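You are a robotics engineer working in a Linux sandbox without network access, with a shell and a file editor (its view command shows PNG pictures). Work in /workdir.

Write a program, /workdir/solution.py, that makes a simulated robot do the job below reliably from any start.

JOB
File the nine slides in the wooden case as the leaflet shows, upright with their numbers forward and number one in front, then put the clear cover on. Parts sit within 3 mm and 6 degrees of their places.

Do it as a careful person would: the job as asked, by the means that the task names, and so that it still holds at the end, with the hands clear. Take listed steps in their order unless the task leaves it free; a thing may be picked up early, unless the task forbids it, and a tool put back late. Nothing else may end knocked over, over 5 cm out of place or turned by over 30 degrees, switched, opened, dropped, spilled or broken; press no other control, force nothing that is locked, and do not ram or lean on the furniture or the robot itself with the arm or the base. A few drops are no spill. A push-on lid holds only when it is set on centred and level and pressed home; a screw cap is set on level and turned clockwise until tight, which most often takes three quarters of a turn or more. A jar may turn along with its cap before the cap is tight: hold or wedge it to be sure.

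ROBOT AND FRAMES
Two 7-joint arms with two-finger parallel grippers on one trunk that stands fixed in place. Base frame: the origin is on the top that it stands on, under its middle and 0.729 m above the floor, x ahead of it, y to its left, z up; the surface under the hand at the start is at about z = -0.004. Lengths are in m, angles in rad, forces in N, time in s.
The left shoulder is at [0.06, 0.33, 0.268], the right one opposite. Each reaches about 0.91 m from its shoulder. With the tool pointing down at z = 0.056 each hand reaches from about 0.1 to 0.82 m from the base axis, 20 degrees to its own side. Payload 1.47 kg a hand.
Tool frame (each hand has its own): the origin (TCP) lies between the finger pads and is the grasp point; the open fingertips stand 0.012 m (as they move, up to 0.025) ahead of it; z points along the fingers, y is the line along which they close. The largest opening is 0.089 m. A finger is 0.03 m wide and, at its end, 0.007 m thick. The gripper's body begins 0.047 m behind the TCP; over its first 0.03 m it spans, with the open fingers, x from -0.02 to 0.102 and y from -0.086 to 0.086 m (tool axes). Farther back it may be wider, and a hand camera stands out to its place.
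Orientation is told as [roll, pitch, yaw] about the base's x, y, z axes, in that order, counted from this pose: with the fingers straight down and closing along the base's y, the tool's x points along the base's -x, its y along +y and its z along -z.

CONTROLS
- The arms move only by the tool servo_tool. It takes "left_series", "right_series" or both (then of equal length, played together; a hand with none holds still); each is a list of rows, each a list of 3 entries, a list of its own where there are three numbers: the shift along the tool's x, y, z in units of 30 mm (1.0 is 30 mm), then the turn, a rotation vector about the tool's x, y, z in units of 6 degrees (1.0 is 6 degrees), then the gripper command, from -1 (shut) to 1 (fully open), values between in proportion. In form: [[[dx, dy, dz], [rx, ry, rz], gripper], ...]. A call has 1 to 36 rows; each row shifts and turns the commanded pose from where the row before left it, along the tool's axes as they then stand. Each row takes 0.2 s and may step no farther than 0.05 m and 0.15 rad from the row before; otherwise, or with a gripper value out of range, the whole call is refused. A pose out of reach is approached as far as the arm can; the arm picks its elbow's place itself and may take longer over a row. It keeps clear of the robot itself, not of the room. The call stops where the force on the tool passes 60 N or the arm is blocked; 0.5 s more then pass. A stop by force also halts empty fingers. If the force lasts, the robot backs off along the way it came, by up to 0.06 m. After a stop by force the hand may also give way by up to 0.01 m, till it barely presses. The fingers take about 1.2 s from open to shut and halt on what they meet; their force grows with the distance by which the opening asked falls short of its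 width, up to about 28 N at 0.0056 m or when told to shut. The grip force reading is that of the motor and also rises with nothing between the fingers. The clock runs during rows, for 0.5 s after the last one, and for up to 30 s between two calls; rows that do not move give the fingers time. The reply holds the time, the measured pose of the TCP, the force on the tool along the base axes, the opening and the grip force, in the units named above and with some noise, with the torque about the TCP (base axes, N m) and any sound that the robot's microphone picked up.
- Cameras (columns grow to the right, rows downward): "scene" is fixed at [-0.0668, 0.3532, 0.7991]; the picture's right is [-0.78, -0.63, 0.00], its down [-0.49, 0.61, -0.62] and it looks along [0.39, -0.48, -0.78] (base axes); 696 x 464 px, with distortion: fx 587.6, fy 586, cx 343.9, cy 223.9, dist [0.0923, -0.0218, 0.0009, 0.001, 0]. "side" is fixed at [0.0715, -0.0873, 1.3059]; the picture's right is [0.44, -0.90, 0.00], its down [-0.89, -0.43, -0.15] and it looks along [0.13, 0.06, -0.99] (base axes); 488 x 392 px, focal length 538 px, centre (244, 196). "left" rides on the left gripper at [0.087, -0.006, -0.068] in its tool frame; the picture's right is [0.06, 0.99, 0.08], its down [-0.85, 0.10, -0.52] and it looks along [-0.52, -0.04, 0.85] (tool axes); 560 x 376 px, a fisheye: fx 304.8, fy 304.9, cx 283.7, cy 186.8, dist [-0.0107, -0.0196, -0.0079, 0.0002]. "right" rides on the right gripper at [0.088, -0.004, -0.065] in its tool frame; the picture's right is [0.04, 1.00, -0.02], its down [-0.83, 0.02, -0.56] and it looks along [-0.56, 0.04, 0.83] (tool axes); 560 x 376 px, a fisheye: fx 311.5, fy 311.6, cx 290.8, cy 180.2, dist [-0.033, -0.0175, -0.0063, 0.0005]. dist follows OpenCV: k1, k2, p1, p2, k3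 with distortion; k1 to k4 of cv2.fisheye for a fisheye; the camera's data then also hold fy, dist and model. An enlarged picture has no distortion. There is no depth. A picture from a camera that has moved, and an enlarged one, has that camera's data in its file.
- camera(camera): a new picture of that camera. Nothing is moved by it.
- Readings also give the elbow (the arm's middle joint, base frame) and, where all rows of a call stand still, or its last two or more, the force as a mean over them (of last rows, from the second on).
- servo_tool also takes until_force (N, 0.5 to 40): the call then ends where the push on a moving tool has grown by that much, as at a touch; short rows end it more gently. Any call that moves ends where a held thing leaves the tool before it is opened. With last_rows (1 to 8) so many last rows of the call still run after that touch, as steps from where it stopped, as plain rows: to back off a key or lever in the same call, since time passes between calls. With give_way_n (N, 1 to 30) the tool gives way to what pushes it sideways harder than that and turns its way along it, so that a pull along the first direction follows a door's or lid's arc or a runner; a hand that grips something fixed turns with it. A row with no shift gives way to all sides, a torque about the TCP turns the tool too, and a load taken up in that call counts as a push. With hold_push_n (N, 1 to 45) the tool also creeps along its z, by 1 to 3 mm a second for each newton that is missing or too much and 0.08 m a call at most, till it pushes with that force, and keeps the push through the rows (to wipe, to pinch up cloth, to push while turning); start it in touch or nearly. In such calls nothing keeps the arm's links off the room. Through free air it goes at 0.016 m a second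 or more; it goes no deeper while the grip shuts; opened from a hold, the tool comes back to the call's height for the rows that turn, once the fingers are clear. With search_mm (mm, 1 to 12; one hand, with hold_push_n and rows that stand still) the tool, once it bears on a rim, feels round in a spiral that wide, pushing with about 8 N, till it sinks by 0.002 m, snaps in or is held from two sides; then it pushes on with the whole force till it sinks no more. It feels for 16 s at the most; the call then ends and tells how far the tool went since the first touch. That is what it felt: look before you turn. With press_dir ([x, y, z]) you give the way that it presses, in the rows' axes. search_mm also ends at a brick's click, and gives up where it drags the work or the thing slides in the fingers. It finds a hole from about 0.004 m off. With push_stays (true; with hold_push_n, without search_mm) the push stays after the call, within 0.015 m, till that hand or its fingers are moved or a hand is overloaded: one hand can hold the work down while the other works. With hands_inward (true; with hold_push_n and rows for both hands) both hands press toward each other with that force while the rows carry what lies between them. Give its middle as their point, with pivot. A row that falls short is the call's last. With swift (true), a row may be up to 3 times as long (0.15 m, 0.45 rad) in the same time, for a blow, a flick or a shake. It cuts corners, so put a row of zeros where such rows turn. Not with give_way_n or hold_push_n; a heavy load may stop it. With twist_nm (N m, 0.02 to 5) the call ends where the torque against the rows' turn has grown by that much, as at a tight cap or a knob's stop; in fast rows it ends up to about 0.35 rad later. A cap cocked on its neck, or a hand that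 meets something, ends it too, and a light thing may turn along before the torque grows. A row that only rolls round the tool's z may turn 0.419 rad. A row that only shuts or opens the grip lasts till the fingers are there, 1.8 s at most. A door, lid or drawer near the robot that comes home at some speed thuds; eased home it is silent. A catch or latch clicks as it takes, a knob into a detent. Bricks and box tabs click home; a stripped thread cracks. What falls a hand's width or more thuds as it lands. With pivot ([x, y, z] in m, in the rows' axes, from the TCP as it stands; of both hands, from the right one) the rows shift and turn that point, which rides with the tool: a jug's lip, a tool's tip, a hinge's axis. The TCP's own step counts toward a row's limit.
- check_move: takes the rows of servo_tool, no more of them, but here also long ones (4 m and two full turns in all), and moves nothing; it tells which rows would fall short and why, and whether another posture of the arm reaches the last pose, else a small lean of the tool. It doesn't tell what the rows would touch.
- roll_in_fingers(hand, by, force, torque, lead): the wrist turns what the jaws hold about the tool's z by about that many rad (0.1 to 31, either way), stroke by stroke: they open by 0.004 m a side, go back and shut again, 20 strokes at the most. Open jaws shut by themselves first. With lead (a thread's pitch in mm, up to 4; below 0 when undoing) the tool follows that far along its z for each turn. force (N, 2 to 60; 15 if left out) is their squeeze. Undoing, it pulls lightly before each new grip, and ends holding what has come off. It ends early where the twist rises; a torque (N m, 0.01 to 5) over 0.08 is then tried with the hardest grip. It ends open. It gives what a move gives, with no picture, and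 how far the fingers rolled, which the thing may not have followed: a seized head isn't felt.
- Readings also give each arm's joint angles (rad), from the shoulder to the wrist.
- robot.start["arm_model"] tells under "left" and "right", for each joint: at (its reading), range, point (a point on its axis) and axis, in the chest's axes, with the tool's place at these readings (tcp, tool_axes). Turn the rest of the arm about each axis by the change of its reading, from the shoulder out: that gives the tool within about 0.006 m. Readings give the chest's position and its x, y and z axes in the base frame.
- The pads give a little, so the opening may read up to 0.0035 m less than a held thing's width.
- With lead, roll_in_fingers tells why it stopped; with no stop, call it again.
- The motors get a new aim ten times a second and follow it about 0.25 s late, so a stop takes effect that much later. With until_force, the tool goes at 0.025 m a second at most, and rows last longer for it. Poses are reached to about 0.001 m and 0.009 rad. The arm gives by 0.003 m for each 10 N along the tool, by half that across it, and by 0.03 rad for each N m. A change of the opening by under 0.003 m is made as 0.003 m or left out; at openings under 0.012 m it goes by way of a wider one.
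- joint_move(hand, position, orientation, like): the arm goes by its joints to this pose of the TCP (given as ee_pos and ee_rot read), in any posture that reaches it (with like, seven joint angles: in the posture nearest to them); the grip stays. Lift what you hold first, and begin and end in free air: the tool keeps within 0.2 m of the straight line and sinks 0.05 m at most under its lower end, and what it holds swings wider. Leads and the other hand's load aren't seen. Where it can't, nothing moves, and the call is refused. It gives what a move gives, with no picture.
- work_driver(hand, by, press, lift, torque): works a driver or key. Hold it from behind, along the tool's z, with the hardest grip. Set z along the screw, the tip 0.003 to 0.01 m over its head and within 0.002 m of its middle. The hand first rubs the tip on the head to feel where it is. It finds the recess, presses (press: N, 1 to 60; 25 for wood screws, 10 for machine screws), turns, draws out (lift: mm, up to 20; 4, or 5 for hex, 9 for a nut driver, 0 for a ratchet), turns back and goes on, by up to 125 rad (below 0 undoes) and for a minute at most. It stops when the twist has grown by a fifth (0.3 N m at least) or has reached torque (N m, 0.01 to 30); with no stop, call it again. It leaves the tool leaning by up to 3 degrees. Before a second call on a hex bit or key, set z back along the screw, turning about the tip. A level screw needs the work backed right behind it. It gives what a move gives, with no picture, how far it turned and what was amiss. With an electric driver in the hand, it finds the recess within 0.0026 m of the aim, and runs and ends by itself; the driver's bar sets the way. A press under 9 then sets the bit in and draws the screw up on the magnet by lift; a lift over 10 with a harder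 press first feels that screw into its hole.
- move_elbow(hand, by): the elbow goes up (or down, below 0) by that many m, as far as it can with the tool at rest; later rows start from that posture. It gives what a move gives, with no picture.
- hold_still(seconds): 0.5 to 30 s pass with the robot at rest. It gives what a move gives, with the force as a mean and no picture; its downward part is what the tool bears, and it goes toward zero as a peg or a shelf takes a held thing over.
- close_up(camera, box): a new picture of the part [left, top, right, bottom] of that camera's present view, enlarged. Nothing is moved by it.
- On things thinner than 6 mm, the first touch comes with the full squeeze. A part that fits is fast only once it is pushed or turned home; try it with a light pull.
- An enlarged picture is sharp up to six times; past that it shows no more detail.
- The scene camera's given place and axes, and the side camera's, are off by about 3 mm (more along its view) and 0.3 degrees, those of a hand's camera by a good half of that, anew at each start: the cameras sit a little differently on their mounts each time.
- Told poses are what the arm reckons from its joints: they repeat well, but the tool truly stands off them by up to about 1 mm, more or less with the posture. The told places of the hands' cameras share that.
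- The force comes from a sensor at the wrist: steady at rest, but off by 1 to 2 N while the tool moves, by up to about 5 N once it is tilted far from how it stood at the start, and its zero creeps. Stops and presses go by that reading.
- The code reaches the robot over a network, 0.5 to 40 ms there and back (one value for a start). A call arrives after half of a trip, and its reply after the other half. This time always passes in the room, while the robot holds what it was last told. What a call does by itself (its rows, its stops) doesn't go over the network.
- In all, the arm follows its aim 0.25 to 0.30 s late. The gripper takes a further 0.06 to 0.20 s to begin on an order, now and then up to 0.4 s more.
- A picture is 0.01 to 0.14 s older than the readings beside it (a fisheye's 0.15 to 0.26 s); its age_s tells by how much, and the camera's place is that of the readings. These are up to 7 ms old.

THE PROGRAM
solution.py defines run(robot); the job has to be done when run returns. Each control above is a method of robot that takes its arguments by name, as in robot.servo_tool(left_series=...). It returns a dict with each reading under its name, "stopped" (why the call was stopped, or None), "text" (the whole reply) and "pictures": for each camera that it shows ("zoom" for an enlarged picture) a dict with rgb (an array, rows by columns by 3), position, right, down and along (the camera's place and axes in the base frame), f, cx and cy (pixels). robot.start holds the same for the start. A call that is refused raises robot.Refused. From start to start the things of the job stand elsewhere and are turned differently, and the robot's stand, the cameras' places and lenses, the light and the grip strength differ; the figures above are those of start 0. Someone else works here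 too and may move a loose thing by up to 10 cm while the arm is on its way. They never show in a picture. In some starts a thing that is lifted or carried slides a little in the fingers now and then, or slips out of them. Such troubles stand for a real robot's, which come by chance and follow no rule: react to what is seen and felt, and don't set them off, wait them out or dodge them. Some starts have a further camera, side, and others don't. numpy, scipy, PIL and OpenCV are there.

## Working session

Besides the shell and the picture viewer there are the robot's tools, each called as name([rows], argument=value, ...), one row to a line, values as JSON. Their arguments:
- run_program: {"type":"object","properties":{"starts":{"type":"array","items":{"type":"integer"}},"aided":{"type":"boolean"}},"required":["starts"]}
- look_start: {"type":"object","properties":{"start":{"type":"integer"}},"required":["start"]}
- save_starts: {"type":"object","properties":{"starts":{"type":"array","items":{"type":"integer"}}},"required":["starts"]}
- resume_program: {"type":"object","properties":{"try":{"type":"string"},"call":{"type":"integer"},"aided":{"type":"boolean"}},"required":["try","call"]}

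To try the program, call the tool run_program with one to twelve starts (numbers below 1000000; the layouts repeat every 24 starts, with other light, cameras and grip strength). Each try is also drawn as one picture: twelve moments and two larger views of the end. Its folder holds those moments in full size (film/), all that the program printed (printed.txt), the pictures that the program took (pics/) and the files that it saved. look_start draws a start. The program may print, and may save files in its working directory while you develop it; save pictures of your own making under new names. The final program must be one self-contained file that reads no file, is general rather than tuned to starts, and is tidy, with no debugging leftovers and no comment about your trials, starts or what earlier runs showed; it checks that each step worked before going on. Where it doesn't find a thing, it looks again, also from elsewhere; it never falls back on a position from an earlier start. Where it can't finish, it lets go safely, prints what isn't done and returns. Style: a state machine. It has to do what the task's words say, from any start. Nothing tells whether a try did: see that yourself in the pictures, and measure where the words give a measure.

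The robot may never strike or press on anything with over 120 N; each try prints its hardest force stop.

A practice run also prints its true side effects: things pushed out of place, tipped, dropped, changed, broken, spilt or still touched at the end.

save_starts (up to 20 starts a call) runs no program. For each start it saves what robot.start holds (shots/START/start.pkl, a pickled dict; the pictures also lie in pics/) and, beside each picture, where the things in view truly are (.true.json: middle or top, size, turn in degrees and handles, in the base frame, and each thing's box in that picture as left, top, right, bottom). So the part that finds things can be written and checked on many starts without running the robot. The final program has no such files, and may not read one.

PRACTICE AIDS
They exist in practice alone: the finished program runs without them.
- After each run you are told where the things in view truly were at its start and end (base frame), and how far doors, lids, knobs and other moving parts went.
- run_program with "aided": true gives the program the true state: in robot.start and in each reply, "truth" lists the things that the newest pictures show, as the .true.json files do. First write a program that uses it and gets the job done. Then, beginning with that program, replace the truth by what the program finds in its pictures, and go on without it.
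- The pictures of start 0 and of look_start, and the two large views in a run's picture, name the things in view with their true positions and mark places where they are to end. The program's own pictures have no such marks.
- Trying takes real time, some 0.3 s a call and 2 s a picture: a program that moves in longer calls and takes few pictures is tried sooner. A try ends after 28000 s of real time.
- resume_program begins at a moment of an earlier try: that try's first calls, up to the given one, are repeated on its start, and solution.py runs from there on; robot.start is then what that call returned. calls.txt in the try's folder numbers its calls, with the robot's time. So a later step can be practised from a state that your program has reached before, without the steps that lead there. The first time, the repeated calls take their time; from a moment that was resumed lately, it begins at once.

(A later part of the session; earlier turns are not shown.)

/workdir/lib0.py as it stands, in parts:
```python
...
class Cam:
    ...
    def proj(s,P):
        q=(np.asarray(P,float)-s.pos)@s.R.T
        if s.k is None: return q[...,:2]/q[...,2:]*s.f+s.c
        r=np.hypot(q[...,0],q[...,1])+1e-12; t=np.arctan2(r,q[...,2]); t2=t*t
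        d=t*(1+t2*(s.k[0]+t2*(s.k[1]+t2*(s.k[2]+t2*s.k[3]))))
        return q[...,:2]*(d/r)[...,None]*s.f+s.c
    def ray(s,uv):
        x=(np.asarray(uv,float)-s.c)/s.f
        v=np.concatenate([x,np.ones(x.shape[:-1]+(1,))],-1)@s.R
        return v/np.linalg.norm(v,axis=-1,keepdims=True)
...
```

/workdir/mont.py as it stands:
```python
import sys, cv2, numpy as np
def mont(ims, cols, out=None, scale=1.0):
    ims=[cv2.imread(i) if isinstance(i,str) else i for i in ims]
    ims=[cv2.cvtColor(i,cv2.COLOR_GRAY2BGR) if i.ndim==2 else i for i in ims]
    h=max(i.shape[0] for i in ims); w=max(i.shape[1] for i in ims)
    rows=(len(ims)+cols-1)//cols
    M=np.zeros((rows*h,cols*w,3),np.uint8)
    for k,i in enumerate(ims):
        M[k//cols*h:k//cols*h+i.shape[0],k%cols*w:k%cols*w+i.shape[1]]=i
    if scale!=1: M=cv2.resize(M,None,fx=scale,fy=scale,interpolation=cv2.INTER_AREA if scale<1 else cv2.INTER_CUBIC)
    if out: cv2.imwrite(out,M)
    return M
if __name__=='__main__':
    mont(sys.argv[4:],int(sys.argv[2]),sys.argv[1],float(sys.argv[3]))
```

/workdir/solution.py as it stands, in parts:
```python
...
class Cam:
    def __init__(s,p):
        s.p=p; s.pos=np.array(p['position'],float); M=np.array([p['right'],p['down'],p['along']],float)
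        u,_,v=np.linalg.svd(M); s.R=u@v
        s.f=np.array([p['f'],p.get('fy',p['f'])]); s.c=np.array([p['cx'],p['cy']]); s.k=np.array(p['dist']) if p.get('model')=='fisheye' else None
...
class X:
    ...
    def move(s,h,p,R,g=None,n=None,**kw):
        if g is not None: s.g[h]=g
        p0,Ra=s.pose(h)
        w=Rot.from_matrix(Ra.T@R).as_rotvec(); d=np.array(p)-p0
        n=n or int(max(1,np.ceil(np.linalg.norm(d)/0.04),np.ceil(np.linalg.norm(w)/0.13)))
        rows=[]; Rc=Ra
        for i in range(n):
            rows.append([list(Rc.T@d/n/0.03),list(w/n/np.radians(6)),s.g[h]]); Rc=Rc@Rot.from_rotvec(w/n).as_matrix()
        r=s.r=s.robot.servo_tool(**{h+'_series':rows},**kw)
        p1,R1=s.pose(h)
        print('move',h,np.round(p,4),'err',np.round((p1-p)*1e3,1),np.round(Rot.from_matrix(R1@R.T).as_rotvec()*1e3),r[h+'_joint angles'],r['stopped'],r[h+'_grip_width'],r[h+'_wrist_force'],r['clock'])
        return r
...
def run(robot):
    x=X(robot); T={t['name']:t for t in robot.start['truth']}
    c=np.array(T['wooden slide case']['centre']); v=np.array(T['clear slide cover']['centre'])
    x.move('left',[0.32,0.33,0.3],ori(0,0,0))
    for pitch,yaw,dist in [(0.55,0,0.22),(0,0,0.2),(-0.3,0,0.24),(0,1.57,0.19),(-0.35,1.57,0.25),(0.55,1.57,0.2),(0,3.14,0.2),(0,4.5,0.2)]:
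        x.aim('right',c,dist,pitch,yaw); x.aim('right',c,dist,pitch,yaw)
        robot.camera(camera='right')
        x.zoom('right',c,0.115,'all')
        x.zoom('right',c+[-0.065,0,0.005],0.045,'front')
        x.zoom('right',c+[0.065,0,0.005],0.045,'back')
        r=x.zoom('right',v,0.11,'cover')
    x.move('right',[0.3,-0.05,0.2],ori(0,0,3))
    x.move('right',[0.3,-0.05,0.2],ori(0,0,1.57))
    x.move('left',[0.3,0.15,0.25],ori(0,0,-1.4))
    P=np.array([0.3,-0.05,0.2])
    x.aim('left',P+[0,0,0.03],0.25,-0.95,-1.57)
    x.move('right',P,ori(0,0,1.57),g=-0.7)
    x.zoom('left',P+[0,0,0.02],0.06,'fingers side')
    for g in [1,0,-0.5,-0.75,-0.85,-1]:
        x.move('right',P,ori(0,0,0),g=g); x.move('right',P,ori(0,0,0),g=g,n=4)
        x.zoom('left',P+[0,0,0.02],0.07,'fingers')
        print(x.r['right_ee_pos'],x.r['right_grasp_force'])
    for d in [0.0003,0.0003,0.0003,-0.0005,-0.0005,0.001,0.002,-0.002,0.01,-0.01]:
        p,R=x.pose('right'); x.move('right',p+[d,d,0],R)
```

```bash
cd /workdir; D=runs/005_start22; grep -v ^zoom $D/printed.txt | cut -c1-200 | head -40; grep ^zoom $D/printed.txt | head -5; ls $D/pics | grep png | tr '\n' ' '
```

```text
move left [0.32 0.33 0.3 ] err [ 0.3  0.3 -0.4] [-2.  0.  0.] [0.44, -0.815, -0.302, 2.466, -0.218, 1.47, -2.89] None 0.0888 [0.1, 0.0, 0.2] 2.3
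move right [ 0.3161 -0.0392  0.1387] err [-0.4  0.6  0.1] [-4.  5.  3.] [2.641, -0.524, -1.864, 2.101, -0.105, 1.285, -2.255] None 0.0888 [-0.3, -0.2, 0.1] 4.7
move right [ 0.3161 -0.0392  0.1387] err [ 0.8 -0.4 -0.3] [ 4. -2.  1.] [2.623, -0.518, -1.854, 2.11, -0.103, 1.272, -2.264] None 0.0888 [-0.3, -0.5, 0.1] 5.4
refused [-30, 71, 244, 347] -30 is not a number from 0 to 560
move right [ 0.2577 -0.0404  0.121 ] err [-0.2 -0.   0.6] [ 9. -5. -5.] [1.874, -0.379, -0.915, 2.613, -0.419, 0.801, -1.845] None 0.0888 [0.1, 0.1, 0.1] 7.1
move right [ 0.2577 -0.0404  0.121 ] err [-0.7 -0.2 -0.9] [-10.  -2.  -4.] [1.888, -0.358, -0.922, 2.601, -0.405, 0.813, -1.852] None 0.0888 [0.0, -0.1, 0.2] 7.8
refused [-40, 73, 246, 359] -40 is not a number from 0 to 560
move right [ 0.1976 -0.0381  0.1349] err [ 0.8 -1.   0.4] [3. 5. 1.] [1.773, -0.478, -0.506, 2.751, -0.696, 0.862, -1.358] None 0.0888 [0.4, 0.0, -0.2] 9.1
move right [ 0.1976 -0.0381  0.1349] err [-1.   1.   0.2] [-4. -4.  3.] [1.778, -0.464, -0.497, 2.744, -0.696, 0.866, -1.349] None 0.0888 [0.1, -0.1, 0.1] 9.8
move right [ 0.272  -0.072   0.1125] err [ 0.6 -0.3 -0.4] [4. 2. 4.] [2.217, -0.977, -1.29, 2.597, -1.019, 1.201, -3.063] None 0.0888 [-0.2, -0.2, 0.3] 13.1
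move right [ 0.272  -0.072   0.1125] err [ 0.4 -0.2 -0.1] [ 2. -0.  1.] [2.217, -0.974, -1.288, 2.599, -1.019, 1.199, -3.058] None 0.0888 [-0.1, -0.1, 0.2] 13.8
refused [78, 2, 459, 382] 382 is not a number from 0 to 376
refused [6, -246, 452, 199] -246 is not a number from 0 to 376
move right [ 0.2684 -0.1511  0.1366] err [-0.  20.9 -5.2] [-92.   0.  -4.] [2.016, -2.023, -1.185, 2.808, -1.384, 1.866, -3.065] None 0.0888 [0.0, -0.4, 0.5] 15.2
move right [ 0.2684 -0.1511  0.1366] err [-0.9 20.3 -4.2] [-97.   0.  -5.] [2.018, -2.018, -1.178, 2.808, -1.377, 1.866, -3.061] None 0.0888 [0.1, -0.3, 0.1] 15.9
refused [8, -175, 440, 257] -175 is not a number from 0 to 376
move right [ 0.2714 -0.0187  0.1187] err [0.9 0.7 0.3] [ 0.  4. -7.] [3.065, -1.246, -1.506, 1.969, -1.054, 2.021, -2.775] None 0.0888 [-0.5, 1.1, -0.5] 18.0
move right [ 0.2714 -0.0187  0.1187] err [-0.1 -0.   0.2] [11. -3.  3.] [3.056, -1.248, -1.497, 1.986, -1.063, 2.016, -2.775] None 0.0888 [-0.4, 0.5, -0.2] 18.7
refused [95, -140, 399, 163] -140 is not a number from 0 to 376
move right [ 0.3082 -0.0636  0.121 ] err [-27.4  31.8  -1.8] [ -312.  -313. -1121.] [3.058, -1.791, -1.173, 2.126, -1.422, 2.428, -3.06] None 0.0888 [0.0, 0.4, -0.3] 20.2
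move right [ 0.3082 -0.0636  0.121 ] err [-28.5  30.9  -1.9] [ -311.  -318. -1112.] [3.058, -1.787, -1.176, 2.131, -1.422, 2.428, -3.063] None 0.0888 [-0.1, 0.6, -0.1] 20.9
refused [174, -152, 501, 173] -152 is not a number from 0 to 376
move right [ 0.2997 -0.0297  0.121 ] err [-21.5  -2.8  -0.9] [  -51.  -549. -2443.] [3.06, -1.785, -1.175, 2.133, -1.417, 2.428, -3.058] None 0.0888 [0.0, 0.5, -0.2] 21.8
move right [ 0.2997 -0.0297  0.121 ] err [-21.9  -3.6  -0.8] [  -51.  -549. -2443.] [3.058, -1.787, -1.175, 2.136, -1.415, 2.428, -3.056] None 0.0888 [-0.1, 0.4, -0.2] 22.6
refused [171, -151, 497, 173] -151 is not a number from 0 to 376
move right [ 0.3  -0.05  0.2 ] err [-23.   15.8 -79.9] [-326. -282. -966.] [3.06, -1.808, -1.162, 2.143, -1.422, 2.44, -3.063] None 0.0888 [-0.3, 0.5, -0.2] 23.4
move right [ 0.3  -0.05  0.2 ] err [-1.   0.6  0.5] [-0. -3. -1.] [2.677, -1.67, -1.005, 2.3, -1.251, 2.054, -2.824] None 0.0888 [-0.1, -0.6, -0.2] 25.0
move left [0.3  0.15 0.25] err [-0.4  0.3  0.7] [-0.  2. -5.] [2.007, -1.222, -0.873, 2.436, -0.81, 1.703, -3.065] None 0.0888 [0.2, 0.1, 0.4] 27.7
move left [0.2887 0.0945 0.2956] err [  1.5  13.6 -11.3] [265.  24.  51.] [2.07, -2.021, -0.822, 2.672, -1.131, 1.616, -3.06] None 0.0888 [-0.3, 0.2, 0.0] 29.6
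move right [ 0.3  -0.05  0.2 ] err [ 0.1 -0.1  0.2] [ 4. -5. -1.] [2.672, -1.672, -1.005, 2.306, -1.255, 2.053, -2.829] None 0.0131 [-0.1, -0.3, 0.0] 30.9
move right [ 0.3  -0.05  0.2 ] err [ 0.  -0.1  0. ] [-3. -1. -0.] [2.564, -1.487, -1.077, 2.314, -1.161, 1.869, -1.321] None 0.0888 [0.0, -0.2, 0.1] 34.1
move right [ 0.3  -0.05  0.2 ] err [-0.1  0.1  0.2] [-2. -0.  2.] [2.564, -1.487, -1.075, 2.314, -1.161, 1.869, -1.325] None 0.0888 [-0.1, -0.1, 0.1] 35.4
[0.2999, -0.0499, 0.2002] 0.0
move right [ 0.3  -0.05  0.2 ] err [ 0.2 -0.2  0.1] [4. 5. 3.] [2.56, -1.492, -1.075, 2.314, -1.159, 1.866, -1.328] None 0.0444 [0.0, -0.3, -0.3] 36.7
move right [ 0.3  -0.05  0.2 ] err [ 0.2 -0.2  0.1] [-4. -2. -5.] [2.562, -1.484, -1.077, 2.314, -1.159, 1.868, -1.318] None 0.0444 [0.1, -0.4, -0.2] 38.0
[0.3002, -0.0502, 0.2001] 0.0
move right [ 0.3  -0.05  0.2 ] err [-0.3  0.2  0. ] [ 3. -2.  0.] [2.56, -1.487, -1.075, 2.318, -1.162, 1.862, -1.323] None 0.0223 [-0.2, -0.4, -0.2] 39.3
move right [ 0.3  -0.05  0.2 ] err [ 0.5 -0.5 -0.1] [ 3. -2.  0.] [2.557, -1.489, -1.075, 2.318, -1.162, 1.864, -1.325] None 0.0223 [-0.2, -0.5, -0.5] 40.6
[0.3005, -0.0505, 0.1999] 0.0
move right [ 0.3  -0.05  0.2 ] err [-0.2  0.3 -0.1] [-4.  5.  0.] [2.564, -1.484, -1.079, 2.311, -1.155, 1.866, -1.323] None 0.0113 [-0.2, -0.4, -0.3] 41.9
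zoom all [103, 26, 432, 355] 1.32 times; it has an f, cx and cy of its own 415.7 (560, 560, 3) [281. 283.]
zoom front [203, 35, 329, 161] 3.85 times; it has an f, cx and cy of its own 1208.7 (560, 560, 3) [285. 310.]
zoom back [205, 220, 331, 345] 3.93 times; it has an f, cx and cy of its own 1233.7 (560, 560, 3) [283. 261.]
zoom all [89, 12, 451, 374] 1.12 times; it has an f, cx and cy of its own 351.4 (560, 560, 3) [278. 280.]
zoom front [181, 11, 348, 179] 2.77 times; it has an f, cx and cy of its own 869.2 (560, 560, 3) [283. 318.]
000_left.png 000_right.png 000_scene.png 000_side.png 005_right.png 006_zoom.png 007_zoom.png 008_zoom.png 011_right.png 012_zoom.png 013_zoom.png 014_zoom.png 017_right.png 018_zoom.png 019_zoom.png 020_zoom.png 021_zoom.png 025_right.png 026_zoom.png 027_zoom.png 030_right.png 031_zoom.png 032_zoom.png 033_zoom.png 037_right.png 038_zoom.png 039_zoom.png 040_zoom.png 043_right.png 044_zoom.png 045_zoom.png 046_zoom.png 049_right.png 050_zoom.png 051_zoom.png 052_zoom.png 060_zoom.png 063_zoom.png 067_zoom.png 070_zoom.png 074_zoom.png 077_zoom.png 081_zoom.png 
```

```bash
cd /workdir && python3 -c "
import cv2
from mont import mont
P='runs/005_start22/pics/'
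mont([cv2.imread(P+n+'_zoom.png') for n in ['007','008','019','014','027','039']],3,'v/a.png',1)
mont([cv2.imread(P+n+'_zoom.png')[::-1,::-1] for n in ['060','063','070','081']],4,'v/b.png',0.8)"
```

```text
(no output)
```

View /workdir/v/a.png

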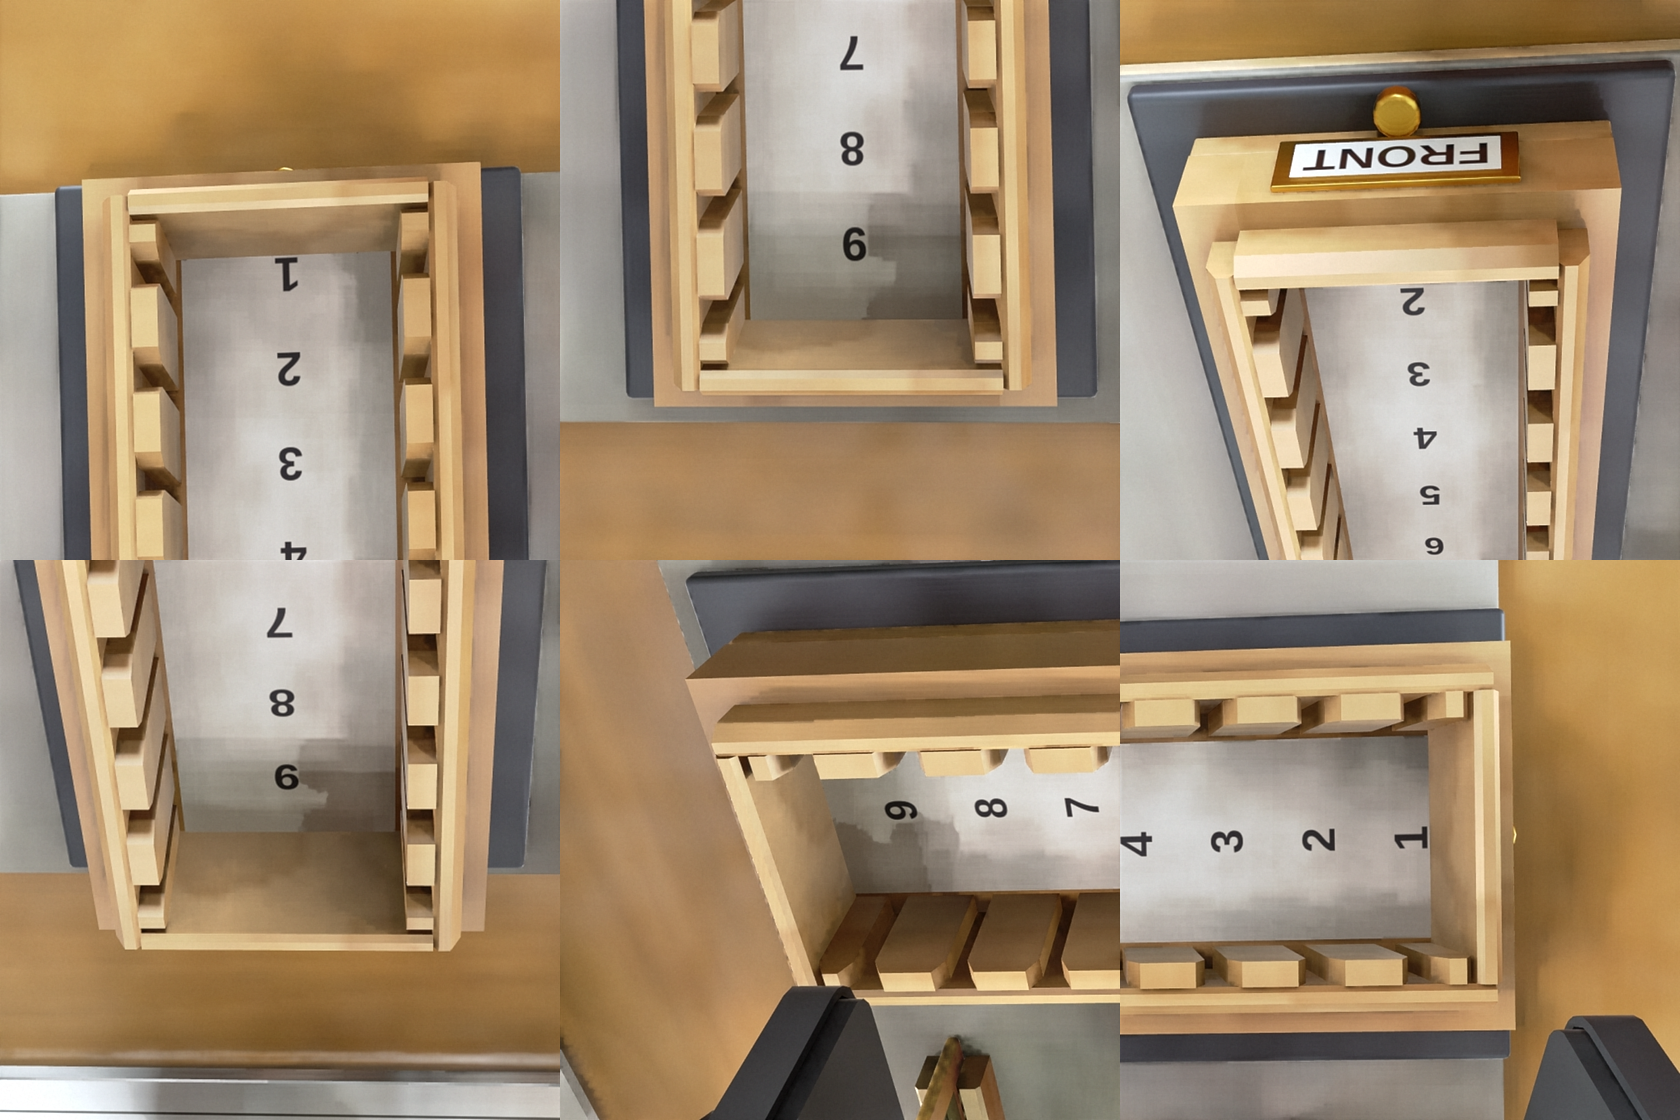

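View /workdir/v/b.png

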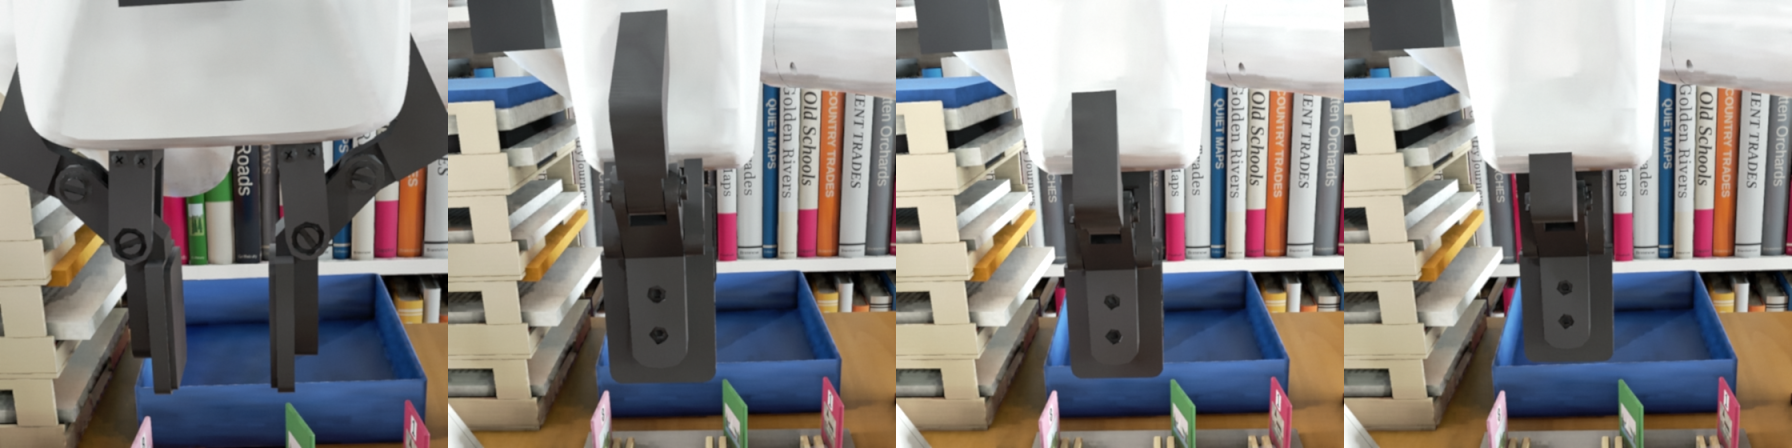

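```bash
cd /workdir && cat > m1.py <<'EOF'
import json,cv2,numpy as np
from lib0 import *
from mont import mont
np.set_printoptions(precision=1,suppress=True,linewidth=160)
P='runs/005_start22/pics/'
def load(n):
    p=json.load(open(P+n+'.json')); c=Cam(p); c.im=cv2.imread(P+n+'.png'); return c
a,b=load('007_zoom'),load('019_zoom')
def tri(u,v):
    A=np.zeros((3,3));B=np.zeros(3)
    for c,w in((a,u),(b,v)):
        d=c.ray(w); M=np.eye(3)-np.outer(d,d); A+=M;B+=M@c.pos
    return np.linalg.solve(A,B)
C=np.array([0.283,-0.052,-0.002]); R=Rot.from_euler('z',1,degrees=True).as_matrix()
for n,u,v in [('bodytop',(82,180),(53,205)),('bodytop',(481,162),(501,188)),('plinth',(55,186),(8,88)),('plinth',(521,167),(554,60)),('lipin',(129,214),(114,289)),('lipin',(428,201),(439,278)),('d2',(289,369),(293,301)),('d3',(290,464),(299,374))]:
    print(n,(tri(u,v)-C)@R*1e3)
def rect(c,z,x0,x1,k=8):
    X,Y=np.meshgrid(np.arange(x0,x1,1/k),np.arange(-50,50,1/k))
    Q=np.stack([X,Y,X*0+z],-1)/1e3@R.T+C; u=c.proj(Q).astype(np.float32)
    im=cv2.remap(c.im,u[...,0],u[...,1],cv2.INTER_CUBIC)
    for x in range(x0,x1,10):
        cv2.line(im,((x-x0)*k,395),((x-x0)*k,405),(0,0,255),1); cv2.putText(im,str(x),((x-x0)*k,450),0,0.4,(0,0,255))
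    for y in range(-50,50,10):
        cv2.line(im,(300,(y+50)*k),(310,(y+50)*k),(0,0,255),1)
    return im
mont([rect(a,35.5,-100,0),rect(load('008_zoom'),35.5,10,110)],2,'v/a.png')
EOF
python3 m1.py
```

```text
bodytop [-88.1 -33.4  26.5]
bodytop [-87.9  36.2  26.5]
plinth [-96.3 -43.3   4.3]
plinth [-96.   46.2   3.3]
lipin [-78.4 -24.   35.6]
lipin [-78.3  26.5  35.4]
d2 [-57.1   1.4  12.6]
d3 [-39.5   1.2  12.9]
```

View /workdir/v/a.png

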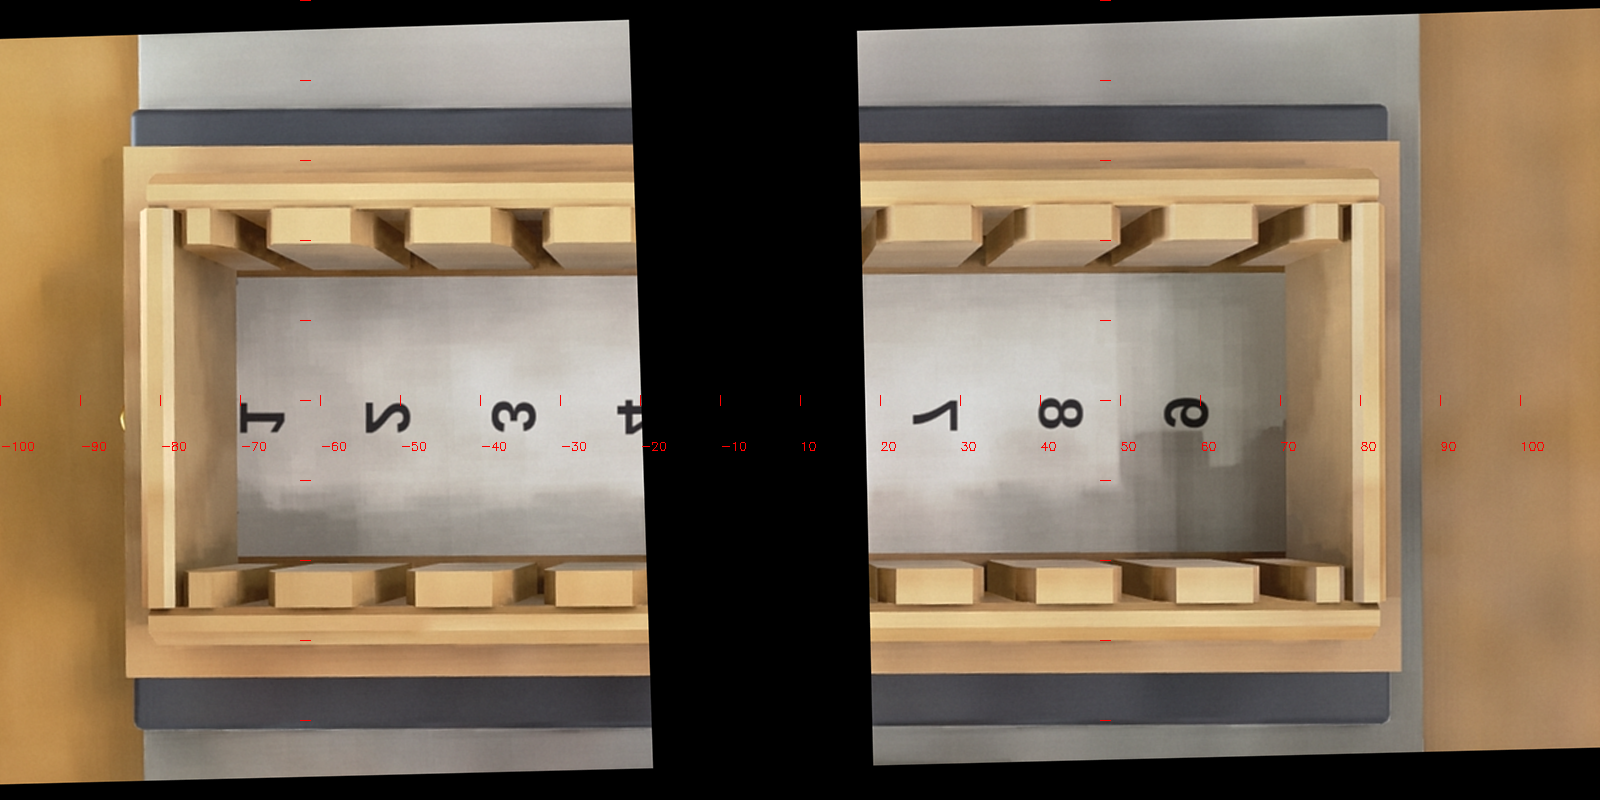

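```bash
cd /workdir && mkdir -p src && cat > src/p1_geo.py <<'EOF'
"""Files nine lecture slides in their case, in the leaflet's order, and puts the cover on."""
import cv2
import numpy as np
from scipy import ndimage
from scipy.optimize import least_squares, linear_sum_assignment
from scipy.spatial.transform import Rotation

MM = 1e-3
UP = np.array([0.0, 0.0, 1.0])
TOOL_DOWN = np.diag([-1.0, 1.0, -1.0])


# ---------------------------------------------------------------- geometry

def vec(*values):
    return np.array(values, float)


def unit(v):
    return v / (np.linalg.norm(v, axis=-1, keepdims=True) + 1e-12)


def wrap(angle):
    return (angle + np.pi) % (2 * np.pi) - np.pi


def turn(rotvec):
    return cv2.Rodrigues(np.asarray(rotvec, float))[0]


def turn_z(angle):
    return turn(UP * angle)


def rotvec_of(matrix):
    return Rotation.from_matrix(matrix).as_rotvec()


class Pose:
    """Place, axes and scale of a thing."""

    def __init__(self, p, R=np.eye(3), scale=1.0):
        self.p, self.R, self.scale = np.array(p, float), np.array(R, float), scale

    def world(self, points):
        return np.asarray(points, float) @ self.R.T * self.scale + self.p

    def local(self, points):
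        return (np.asarray(points, float) - self.p) @ self.R / self.scale

    def __matmul__(self, other):
        return Pose(self.world(other.p), self.R @ other.R, self.scale * other.scale)

    def inverse(self):
        return Pose(self.local(np.zeros(3)), self.R.T, 1 / self.scale)

    def shifted(self, shift):
        return Pose(self.p + shift, self.R, self.scale)

    def at_height(self, z):
        return self.shifted(UP * (z - self.p[2]))

    def nudged(self, step):
        """The pose after a shift, a turn (both in its own axes) and a change of scale."""
        return Pose(self.p + self.R @ step[:3], self.R @ turn(step[3:6]), self.scale * (1 + step[6]))

    @property
    def yaw(self):
        return np.arctan2(self.R[1, 0], self.R[0, 0])


def tool_axes(yaw, pitch=0.0):
    return turn_z(yaw) @ turn([0, pitch, 0]) @ TOOL_DOWN


def yaw_and_lean(R):
    """Splits tool axes into a turn about the vertical and a lean that follows it."""
    axis = np.cross(-UP, R[:, 2])
    lean = unit(axis) * np.arctan2(np.linalg.norm(axis), -R[2, 2])
    level = turn(-lean) @ R @ TOOL_DOWN
    return np.arctan2(level[1, 0], level[0, 0]), lean


class Box:
    def __init__(self, pose, low, high):
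        self.pose, self.low, self.high = pose, np.array(low, float), np.array(high, float)

    def hides(self, points, eye):
        start = self.pose.local(points)
        way = self.pose.local(eye) - start + 1e-12
        a, b = (self.low - start) / way, (self.high - start) / way
        enter, leave = np.minimum(a, b).max(-1), np.maximum(a, b).min(-1)
        return (enter < leave) & (leave > 0) & (enter < 1)

    def distance(self, points):
        q = self.pose.local(points)
        out = np.maximum(self.low - q, q - self.high)
        return (np.linalg.norm(np.maximum(out, 0), axis=-1) + np.minimum(out.max(-1), 0)) * self.pose.scale


EOF
cat > collect1.py <<'EOF'
import time, json
class Arm:
    def __init__(s, robot, name, shared):
        s.robot,s.name,s.sh=robot,name,shared; s.side=1 if name=='left' else -1
        s.shoulder=vec(0.06,0.33*s.side,0.268); s.grip=1.0
        pic=robot.camera(camera=name)['pictures'][name]; s.pic=pic
        s.mount=s.pose.inverse()@Pose(pic['position'],np.array([pic['right'],pic['down'],pic['along']]).T)
    def read(s,k): return np.array(s.sh['r'][s.name+'_'+k])
    @property
    def pose(s): return Pose(s.read('ee_pos'),Rotation.from_euler('xyz',s.read('ee_rot')).as_matrix()@TOOL_DOWN)
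    def az(s,p): return np.arctan2(p[1]-s.shoulder[1],p[0]-s.shoulder[0])
    def twist(s,g): return wrap(s.side*(yaw_and_lean(g.R)[0]-s.az(g.p))-np.pi)
    def move(s,g,tag=''):
        a=s.pose; y0,l0=yaw_and_lean(a.R); y1,l1=yaw_and_lean(g.R)
        want=s.side*(s.twist(g)-s.read('joint angles')[6])+s.az(g.p)-s.az(a.p)
        dy=want+wrap(y1-y0-want)
        n=int(max(1,np.ceil(np.linalg.norm(g.p-a.p)/0.04),np.ceil((abs(dy)+np.linalg.norm(l1-l0))/0.14)))
        rows=[];c=a
        for i in range(1,n+1):
            t=i/n; b=Pose(a.p+t*(g.p-a.p),turn(l0+t*(l1-l0))@tool_axes(y0+t*dy)); d=c.inverse()@b; c=b
            rows.append([list(d.p/0.03),list(rotvec_of(d.R)/np.radians(6)),s.grip])
        for i in range(0,n,36): s.sh['r']=s.robot.servo_tool(**{s.name+'_series':rows[i:i+36]})
        s.report(g,tag)
    def report(s,g,tag):
        b=s.pose; e=s.read('elbow')-s.shoulder; az=s.az(b.p)
        print(tag,s.name,g.p.round(3),'err',((b.p-g.p)*1e3).round(1),(rotvec_of(b.R@g.R.T)*1e3).round(),s.read('joint angles').round(2),'tw %.2f lean %.3f'%(s.twist(g),s.side*(-np.sin(az)*e[0]+np.cos(az)*e[1])),s.sh['r']['stopped'],s.sh['r']['clock'])
    def park(s):
        g=Pose([0.44,0.33*s.side,0.42],tool_axes(s.side*np.pi/2))
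        s.move(s.pose.at_height(max(0.34,s.pose.p[2])),'up')
        try:
            s.sh['r']=s.robot.joint_move(hand=s.name,position=list(g.p),orientation=[0,0,s.side*np.pi/2],like=[0,-0.3,0,1.9,0,1.55,-1.57]); s.report(g,'park')
        except s.robot.Refused as e: print('REFUSED',e); s.move(g,'park')
    def eye(s,p,yaw,pitch=0,tag=''):
        R=tool_axes(yaw,pitch); s.move(Pose(np.array(p)-R@s.mount.p,R),tag); s.sh['r']=s.robot.hold_still(seconds=0.5)
    def look(s,tag,P=None,half=0):
        if P is None: r=s.robot.camera(camera=s.name); pic=r['pictures'][s.name]
        else:
            q=(s.pose@s.mount).local(P); rr=np.hypot(*q[:2]); t=np.arctan2(rr,q[2]); k=s.pic['dist']
            u=q[:2]/rr*t*(1+k[0]*t**2+k[1]*t**4+k[2]*t**6)*s.pic['f']+[s.pic['cx'],s.pic['cy']]
            h=np.arctan(half/np.linalg.norm(q))*s.pic['f']
            box=[int(v) for v in np.clip(np.r_[u-h,u+h],0,[560,376,560,376])]
            r=s.robot.close_up(camera=s.name,box=box); pic=r['pictures']['zoom']
        s.sh['log'].append(dict(tag=tag,hand=s.name,p=s.pose.p,R=s.pose.R,width=float(s.read('grip_width')),pic=pic,truth=r.get('truth')))
def run(robot):
    import pickle
    np.set_printoptions(suppress=True,linewidth=200)
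    sh={'r':robot.start,'log':[]}
    L,R=Arm(robot,'left',sh),Arm(robot,'right',sh)
    T={t['name']:t for t in robot.start['truth']}
    c=np.array(T['wooden slide case']['centre']); c[2]=0
    R.park(); L.park()
    L.eye([0.28,-0.02,0.45],0,0.3,'over'); L.look('over'); L.look('overcase',c+UP*0.02,0.13)
    for a in (L,R):
        s=a.side; a.grip=-0.5
        g=c+[0,0.125 if s>0 else -0.17,0.03]
        for k,(dx,dy,z,yaw) in enumerate([(-0.17,-0.06,0.30,0.3),(-0.04,-0.13,0.30,1.3),(0.04,0.0,0.36,1.57),(0.17,-0.08,0.32,2.6)]):
            a.eye(vec(g[0]+dx,g[1]+s*dy,z),s*yaw,0.45 if k==2 else 0.1,'survey'); a.look('survey',g,0.135)
        for yaw,z,dx in [(3.14,0.13,-0.03),(4.5,0.11,0),(1.57,0.11,0),(0,0.13,0.03),(0,0.25,0)]:
            a.move(Pose(c+[dx,0,z],tool_axes(s*yaw)),'cal'); sh['r']=robot.hold_still(seconds=0.5); a.look('cal',c+UP*0.02,0.11)
        a.park()
    pickle.dump(sh['log'],open('log.pkl','wb'))
EOF
cat src/p1_geo.py collect1.py > solution.py
```

```text
(no output)
```

run_program(starts=[46,45], aided=true)

```text
start 46: the program ran to its end; ended at 95 s after 69 calls; force stops 0; side effects: none; picture: runs/006_start46/film.png
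truly, at the start (base frame, m): wooden slide case middle [0.283, -0.052, 0.016], turned -89.0 degrees; red lecture slide middle [0.205, -0.297, 0.023], turned 96.0 degrees; yellow lecture slide middle [0.355, 0.045, 0.023], turned -89.0 degrees; blue lecture slide middle [0.285, 0.128, 0.023], turned -89.0 degrees; white lecture slide middle [0.354, 0.128, 0.023], turned 91.0 degrees; green lecture slide middle [0.275, -0.297, 0.023], turned -73.0 degrees; orange lecture slide middle [0.229, 0.032, 0.023], turned 88.0 degrees; black lecture slide middle [0.215, 0.127, 0.023], turned -89.0 degrees; pink lecture slide middle [0.37, -0.278, 0.023], turned -93.0 degrees; teal lecture slide middle [0.285, 0.044, 0.023], turned -89.0 degrees; clear slide cover middle [0.296, -0.176, 0.025], turned 105.0 degrees; stack of papers middle [0.578, -0.477, 0.231], turned -89.0 degrees; blue folder middle [0.589, -0.48, 0.252], turned -90.0 degrees; black folder middle [0.583, -0.475, 0.217], turned -90.0 degrees; stack of papers middle [0.576, -0.479, 0.204], turned -91.0 degrees; stack of papers middle [0.59, -0.475, 0.151], turned -93.0 degrees
truly, at the end (base frame, m): wooden slide case middle [0.283, -0.052, 0.016], turned -89.0 degrees; red lecture slide middle [0.205, -0.297, 0.023], turned 96.0 degrees; yellow lecture slide middle [0.355, 0.045, 0.023], turned -89.0 degrees; blue lecture slide middle [0.285, 0.128, 0.023], turned -89.0 degrees; white lecture slide middle [0.354, 0.128, 0.023], turned 91.0 degrees; green lecture slide middle [0.275, -0.297, 0.023], turned -73.0 degrees; orange lecture slide middle [0.229, 0.032, 0.023], turned 88.0 degrees; black lecture slide middle [0.215, 0.127, 0.023], turned -89.0 degrees; pink lecture slide middle [0.37, -0.278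, 0.023], turned -93.0 degrees; teal lecture slide middle [0.285, 0.044, 0.023], turned -89.0 degrees; clear slide cover middle [0.296, -0.176, 0.025], turned 105.0 degrees; blue folder middle [0.589, -0.48, 0.252], turned -90.0 degrees; stack of papers middle [0.578, -0.477, 0.231], turned -89.0 degrees; black folder middle [0.583, -0.475, 0.217], turned -90.0 degrees; stack of papers middle [0.576, -0.479, 0.204], turned -91.0 degrees; stack of papers middle [0.59, -0.475, 0.151], turned -93.0 degrees
truly, parts that move: radio aerial tip slides from 0 (shut) to 170 (open) mm: 0 at the start, 0 to 0 on the way, 0 at the end; radio aerial turns from 0 (shut) to 115 (open) degrees: -0 at the start, -0 to -0 on the way, -0 at the end; radio tuning dial turns from 0 (shut) to 280 (open) degrees: 35 at the start, 35 to 35 on the way, 35 at the end; disc player play key slides from 0 (shut) to 2 (open) mm: -0 at the start, -0 to -0 on the way, -0 at the end
 -0.3] [7. 2. 3.] [-0.06  0.01  1.16  2.34 -0.02  0.8   1.12] tw 1.10 lean 0.003 None 37.6
cal left [ 0.283 -0.052  0.11 ] err [-0.4 -1.  -0.5] [3. 3. 3.] [ 0.11  0.15  0.94  2.3  -0.17  0.76  2.53] tw 2.40 lean 0.034 None 42.0
cal left [ 0.283 -0.052  0.11 ] err [ 0.   0.1 -0.3] [-4. -7.  2.] [-0.32  0.47  1.41  2.28 -0.63  0.88 -0.07] tw -0.53 lean 0.126 None 47.7
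cal left [ 0.313 -0.052  0.13 ] err [ 0.5 -0.2  0.1] [-0. -2. -7.] [-0.38  0.84  1.56  2.16 -0.93  1.18 -1.5 ] tw -2.16 lean 0.203 None 51.6
cal left [ 0.283 -0.052  0.25 ] err [-0.4 -0.2  0. ] [-2.  1. -2.] [-0.48  0.75  1.86  2.04 -0.72  1.41 -1.53] tw -2.10 lean 0.187 None 54.0
up left [ 0.283 -0.052  0.34 ] err [ 0.1  0.1 -0.2] [-2.  0.  0.] [-0.46  0.69  1.96  1.81 -0.63  1.62 -1.58] tw -2.10 lean 0.167 None 56.3
park left [0.44 0.33 0.42] err [-0.3  0.5 -0.2] [-4. -2.  0.] [ 0.11 -0.29 -0.09  1.78 -0.02  1.64 -1.55] tw -1.57 lean 0.009 None 59.4
survey right [ 0.187 -0.188  0.225] err [-0.8 -1.1  0.4] [-2.  2.  5.] [ 0.62 -1.04  0.08  2.79  0.16  1.45 -2.21] tw -2.00 lean -0.054 None 62.2
survey right [ 0.261 -0.168  0.225] err [-0.4  0.5 -0.2] [-2.  1. -4.] [ 0.3  -0.83  0.25  2.7   0.3   1.24 -1.46] tw -1.16 lean -0.081 None 65.3
survey right [ 0.32  -0.27   0.262] err [ 0.4 -0.6 -0.9] [7. 6. 1.] [ 0.13 -0.77 -0.22  2.62  0.31  1.31 -1.69] tw -1.34 lean -0.004 None 67.8
survey right [ 0.385 -0.18   0.245] err [ 0.1 -0.1  0.2] [ 1. -5. -2.] [-0.09 -0.53  0.45  2.46  0.28  1.08 -0.35] tw -0.11 lean -0.074 None 71.7
cal right [ 0.253 -0.052  0.13 ] err [ 0.1 -0.9 -1.5] [-5. -2. -1.] [-0.03 -0.52  1.    2.62  0.56  0.9   0.53] tw 0.96 lean -0.125 None 74.8
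cal right [ 0.283 -0.052  0.11 ] err [ 0.1 -0.4 -0.5] [ 0.  0. -5.] [-0.41 -0.64  1.3   2.56  0.78  0.95  1.66] tw 2.25 lean -0.171 None 78.3
cal right [ 0.283 -0.052  0.11 ] err [ 0.5  0.  -0.3] [-0.  2.  1.] [ 0.1  -0.26  0.81  2.6   0.28  0.74 -0.89] tw -0.68 lean -0.055 None 84.2
cal right [ 0.313 -0.052  0.13 ] err [-0.3  0.6  0.6] [ 0. -2.  2.] [ 0.3  -0.19  0.53  2.52  0.13  0.79 -2.41] tw -2.31 lean -0.029 None 88.1
cal right [ 0.283 -0.052  0.25 ] err [-0.4 -0.1  0.1] [ 2. -5.  0.] [ 0.32 -0.46  0.5   2.37  0.23  1.19 -2.45] tw -2.25 lean -0.071 None 90.4
up right [ 0.283 -0.052  0.34 ] err [0.2 0.1 0.4] [ 2. -0. -2.] [ 0.29 -0.48  0.46  2.12  0.21  1.46 -2.45] tw -2.25 lean -0.072 None 92.6
park right [ 0.44 -0.33  0.42] err [-0.4  0.5  0.4] [-2. -4.  2.] [ 0.12 -0.29 -0.09  1.78 -0.03  1.64 -1.54] tw -1.57 lean 0.009 None 95.1

start 45: the program ran to its end; ended at 81 s after 68 calls; force stops 0; side effects: none; picture: runs/006_start45/film.png
truly, at the start (base frame, m): wooden slide case middle [0.262, 0.107, 0.015], turned -83.0 degrees; red lecture slide middle [0.294, 0.281, 0.021], turned -71.0 degrees; yellow lecture slide middle [0.375, -0.092, 0.021], turned -65.0 degrees; blue lecture slide middle [0.187, 0.192, 0.021], turned -84.0 degrees; white lecture slide middle [0.303, 0.208, 0.021], turned -94.0 degrees; green lecture slide middle [0.259, 0.288, 0.021], turned -90.0 degrees; orange lecture slide middle [0.241, 0.205, 0.021], turned 97.0 degrees; black lecture slide middle [0.196, 0.27, 0.021], turned -88.0 degrees; pink lecture slide middle [0.277, -0.135, 0.021], turned 92.0 degrees; teal lecture slide middle [0.219, -0.126, 0.021], turned 96.0 degrees; clear slide cover middle [0.278, -0.012, 0.023], turned 84.0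 degrees; blue folder middle [0.601, -0.283, 0.243], turned -83.0 degrees; stack of papers middle [0.6, -0.282, 0.229], turned -83.0 degrees; black folder middle [0.597, -0.28, 0.215], turned -83.0 degrees; lecture slide leaflet middle [0.515, 0.093, 0.124], turned -90.0 degrees; stack of papers middle [0.6, -0.281, 0.202], turned -84.0 degrees
truly, at the end (base frame, m): wooden slide case middle [0.262, 0.107, 0.015], turned -83.0 degrees; red lecture slide middle [0.294, 0.281, 0.021], turned -71.0 degrees; yellow lecture slide middle [0.375, -0.092, 0.021], turned -65.0 degrees; blue lecture slide middle [0.187, 0.192, 0.021], turned -84.0 degrees; white lecture slide middle [0.303, 0.208, 0.021], turned -94.0 degrees; green lecture slide middle [0.259, 0.288, 0.021], turned -90.0 degrees; orange lecture slide middle [0.241, 0.205, 0.021], turned 97.0 degrees; black lecture slide middle [0.196, 0.27, 0.021], turned -88.0 degrees; pink lecture slide middle [0.277, -0.135, 0.021], turned 92.0 degrees; teal lecture slide middle [0.219, -0.126, 0.021], turned 96.0 degrees; clear slide cover middle [0.278, -0.012, 0.023], turned 84.0 degrees; blue folder middle [0.601, -0.283, 0.243], turned -83.0 degrees; stack of papers middle [0.6, -0.282, 0.229], turned -83.0 degrees; black folder middle [0.597, -0.28, 0.215], turned -83.0 degrees; stack of papers middle [0.6, -0.281, 0.202], turned -84.0 degrees; stack of papers middle [0.597, -0.283, 0.144], turned -84.0 degrees
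truly, parts that move: disc player play key slides from 0 (shut) to 2 (open) mm: -0 at the start, -0 to -0 on the way, -0 at the end
 22.1
cal left [0.232 0.107 0.13 ] err [1.  0.3 0.2] [ 3. -4.  3.] [-0.08 -0.9   0.99  2.76  0.8   1.13  0.27] tw 0.91 lean -0.200 None 24.7
cal left [0.262 0.107 0.11 ] err [-0.2 -0.3 -0.2] [3. 4. 3.] [-0.39 -1.03  1.21  2.7   1.02  1.23  1.42] tw 2.19 lean -0.243 None 28.3
cal left [0.262 0.107 0.11 ] err [-0.2  0.   0. ] [-0. -4. -3.] [ 0.04 -0.56  0.85  2.77  0.56  0.84 -1.16] tw -0.74 lean -0.118 None 34.1
cal left [0.292 0.107 0.13 ] err [-0.   0.   0.3] [-4.  2. -2.] [ 0.26 -0.41  0.52  2.7   0.28  0.82 -2.59] tw -2.38 lean -0.059 None 38.2
cal left [0.262 0.107 0.25 ] err [0.2 0.2 0.5] [4. 0. 0.] [ 0.31 -0.67  0.43  2.51  0.27  1.27 -2.57] tw -2.31 lean -0.092 None 40.6
up left [0.262 0.107 0.34 ] err [ 0.  -0.1 -0.5] [0. 0. 0.] [ 0.28 -0.66  0.39  2.25  0.23  1.52 -2.57] tw -2.31 lean -0.092 None 42.8
park left [0.44 0.33 0.42] err [-0.1  0.3 -0.1] [-2.  4.  3.] [ 0.11 -0.28 -0.09  1.78 -0.02  1.65 -1.54] tw -1.57 lean 0.008 None 44.9
survey right [ 0.166 -0.025  0.223] err [-0.4  0.8  0.6] [ 2.  2. -4.] [ 0.74 -0.53  0.38  2.51  0.31  1.17 -1.9 ] tw -1.61 lean -0.068 None 47.9
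survey right [ 0.244 -0.007  0.223] err [-0.4 -0.4 -0.6] [2. 4. 0.] [ 0.44 -0.44  0.52  2.44  0.34  1.05 -1.08] tw -0.79 lean -0.068 None 51.1
survey right [ 0.303 -0.109  0.261] err [ 0.5 -0.2  0.6] [ 4. -6.  5.] [ 0.39 -0.72  0.09  2.65  0.53  1.06 -1.34] tw -0.83 lean -0.057 None 53.7
survey right [ 0.366 -0.024  0.243] err [ 0.6  0.1 -1. ] [ 2.  1. -4.] [ 0.03 -0.26  0.71  2.23  0.18  1.02  0.1 ] tw 0.24 lean -0.051 None 57.6
cal right [0.232 0.107 0.13 ] err [-0.5  0.1 -0.4] [-5.  0. -6.] [ 0.22  0.24  1.01  2.18 -0.27  0.86  1.4 ] tw 1.19 lean 0.056 None 60.4
cal right [0.262 0.107 0.11 ] err [0.1 0.6 0.6] [-2.  2.  2.] [ 0.42  0.27  0.74  2.15 -0.25  0.81  2.68] tw 2.50 lean 0.049 None 64.0
cal right [0.262 0.107 0.11 ] err [-0.1  0.9  0.8] [ 4. -3. -4.] [-0.02  0.55  1.25  2.13 -0.66  0.93  0.04] tw -0.43 lean 0.132 None 69.9
cal right [0.292 0.107 0.13 ] err [-0.3 -0.8 -0.1] [2. 0. 3.] [-0.14  0.84  1.46  2.03 -0.92  1.19 -1.44] tw -2.06 lean 0.191 None 73.9
cal right [0.262 0.107 0.25 ] err [0.2 0.2 0.8] [-2.  4.  0.] [-0.21  0.73  1.71  1.89 -0.72  1.42 -1.47] tw -2.00 lean 0.173 None 76.3
up right [0.262 0.107 0.34 ] err [-0.3  1.  -0.3] [ 1.  0. -0.] [-0.17  0.66  1.78  1.66 -0.64  1.63 -1.52] tw -2.01 lean 0.152 None 78.6
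park right [ 0.44 -0.33  0.42] err [-0.6 -0.1 -0.1] [-5. -0.  4.] [ 0.1  -0.29 -0.08  1.78 -0.03  1.64 -1.55] tw -1.57 lean 0.007 None 81.4
```

```bash
cd /workdir; python3 -c "
import cv2,pickle
from mont import mont
L=pickle.load(open('runs/006_start45/log.pkl','rb'))
print([(l['tag'],l['pic']['rgb'].shape[:2],l['pic']['f']) for l in L])
mont([l['pic']['rgb'][...,::-1] for l in L[:15]],5,'v/a.png',0.6)"
```

```text
[('over', (376, 560), 331.2), ('overcase', (560, 560), 714.2), ('survey', (560, 560), 571.0), ('survey', (560, 560), 564.8), ('survey', (560, 560), 595.5), ('survey', (560, 560), 620.2), ('cal', (560, 560), 381.9), ('cal', (560, 560), 364.1), ('cal', (560, 560), 364.1), ('cal', (560, 560), 381.8), ('cal', (560, 560), 664.6), ('survey', (560, 560), 547.1), ('survey', (560, 560), 527.6), ('survey', (560, 560), 616.9), ('survey', (560, 560), 593.2), ('cal', (560, 560), 362.1), ('cal', (560, 560), 351.3), ('cal', (560, 560), 352.1), ('cal', (560, 560), 361.0), ('cal', (560, 560), 680.5)]
```

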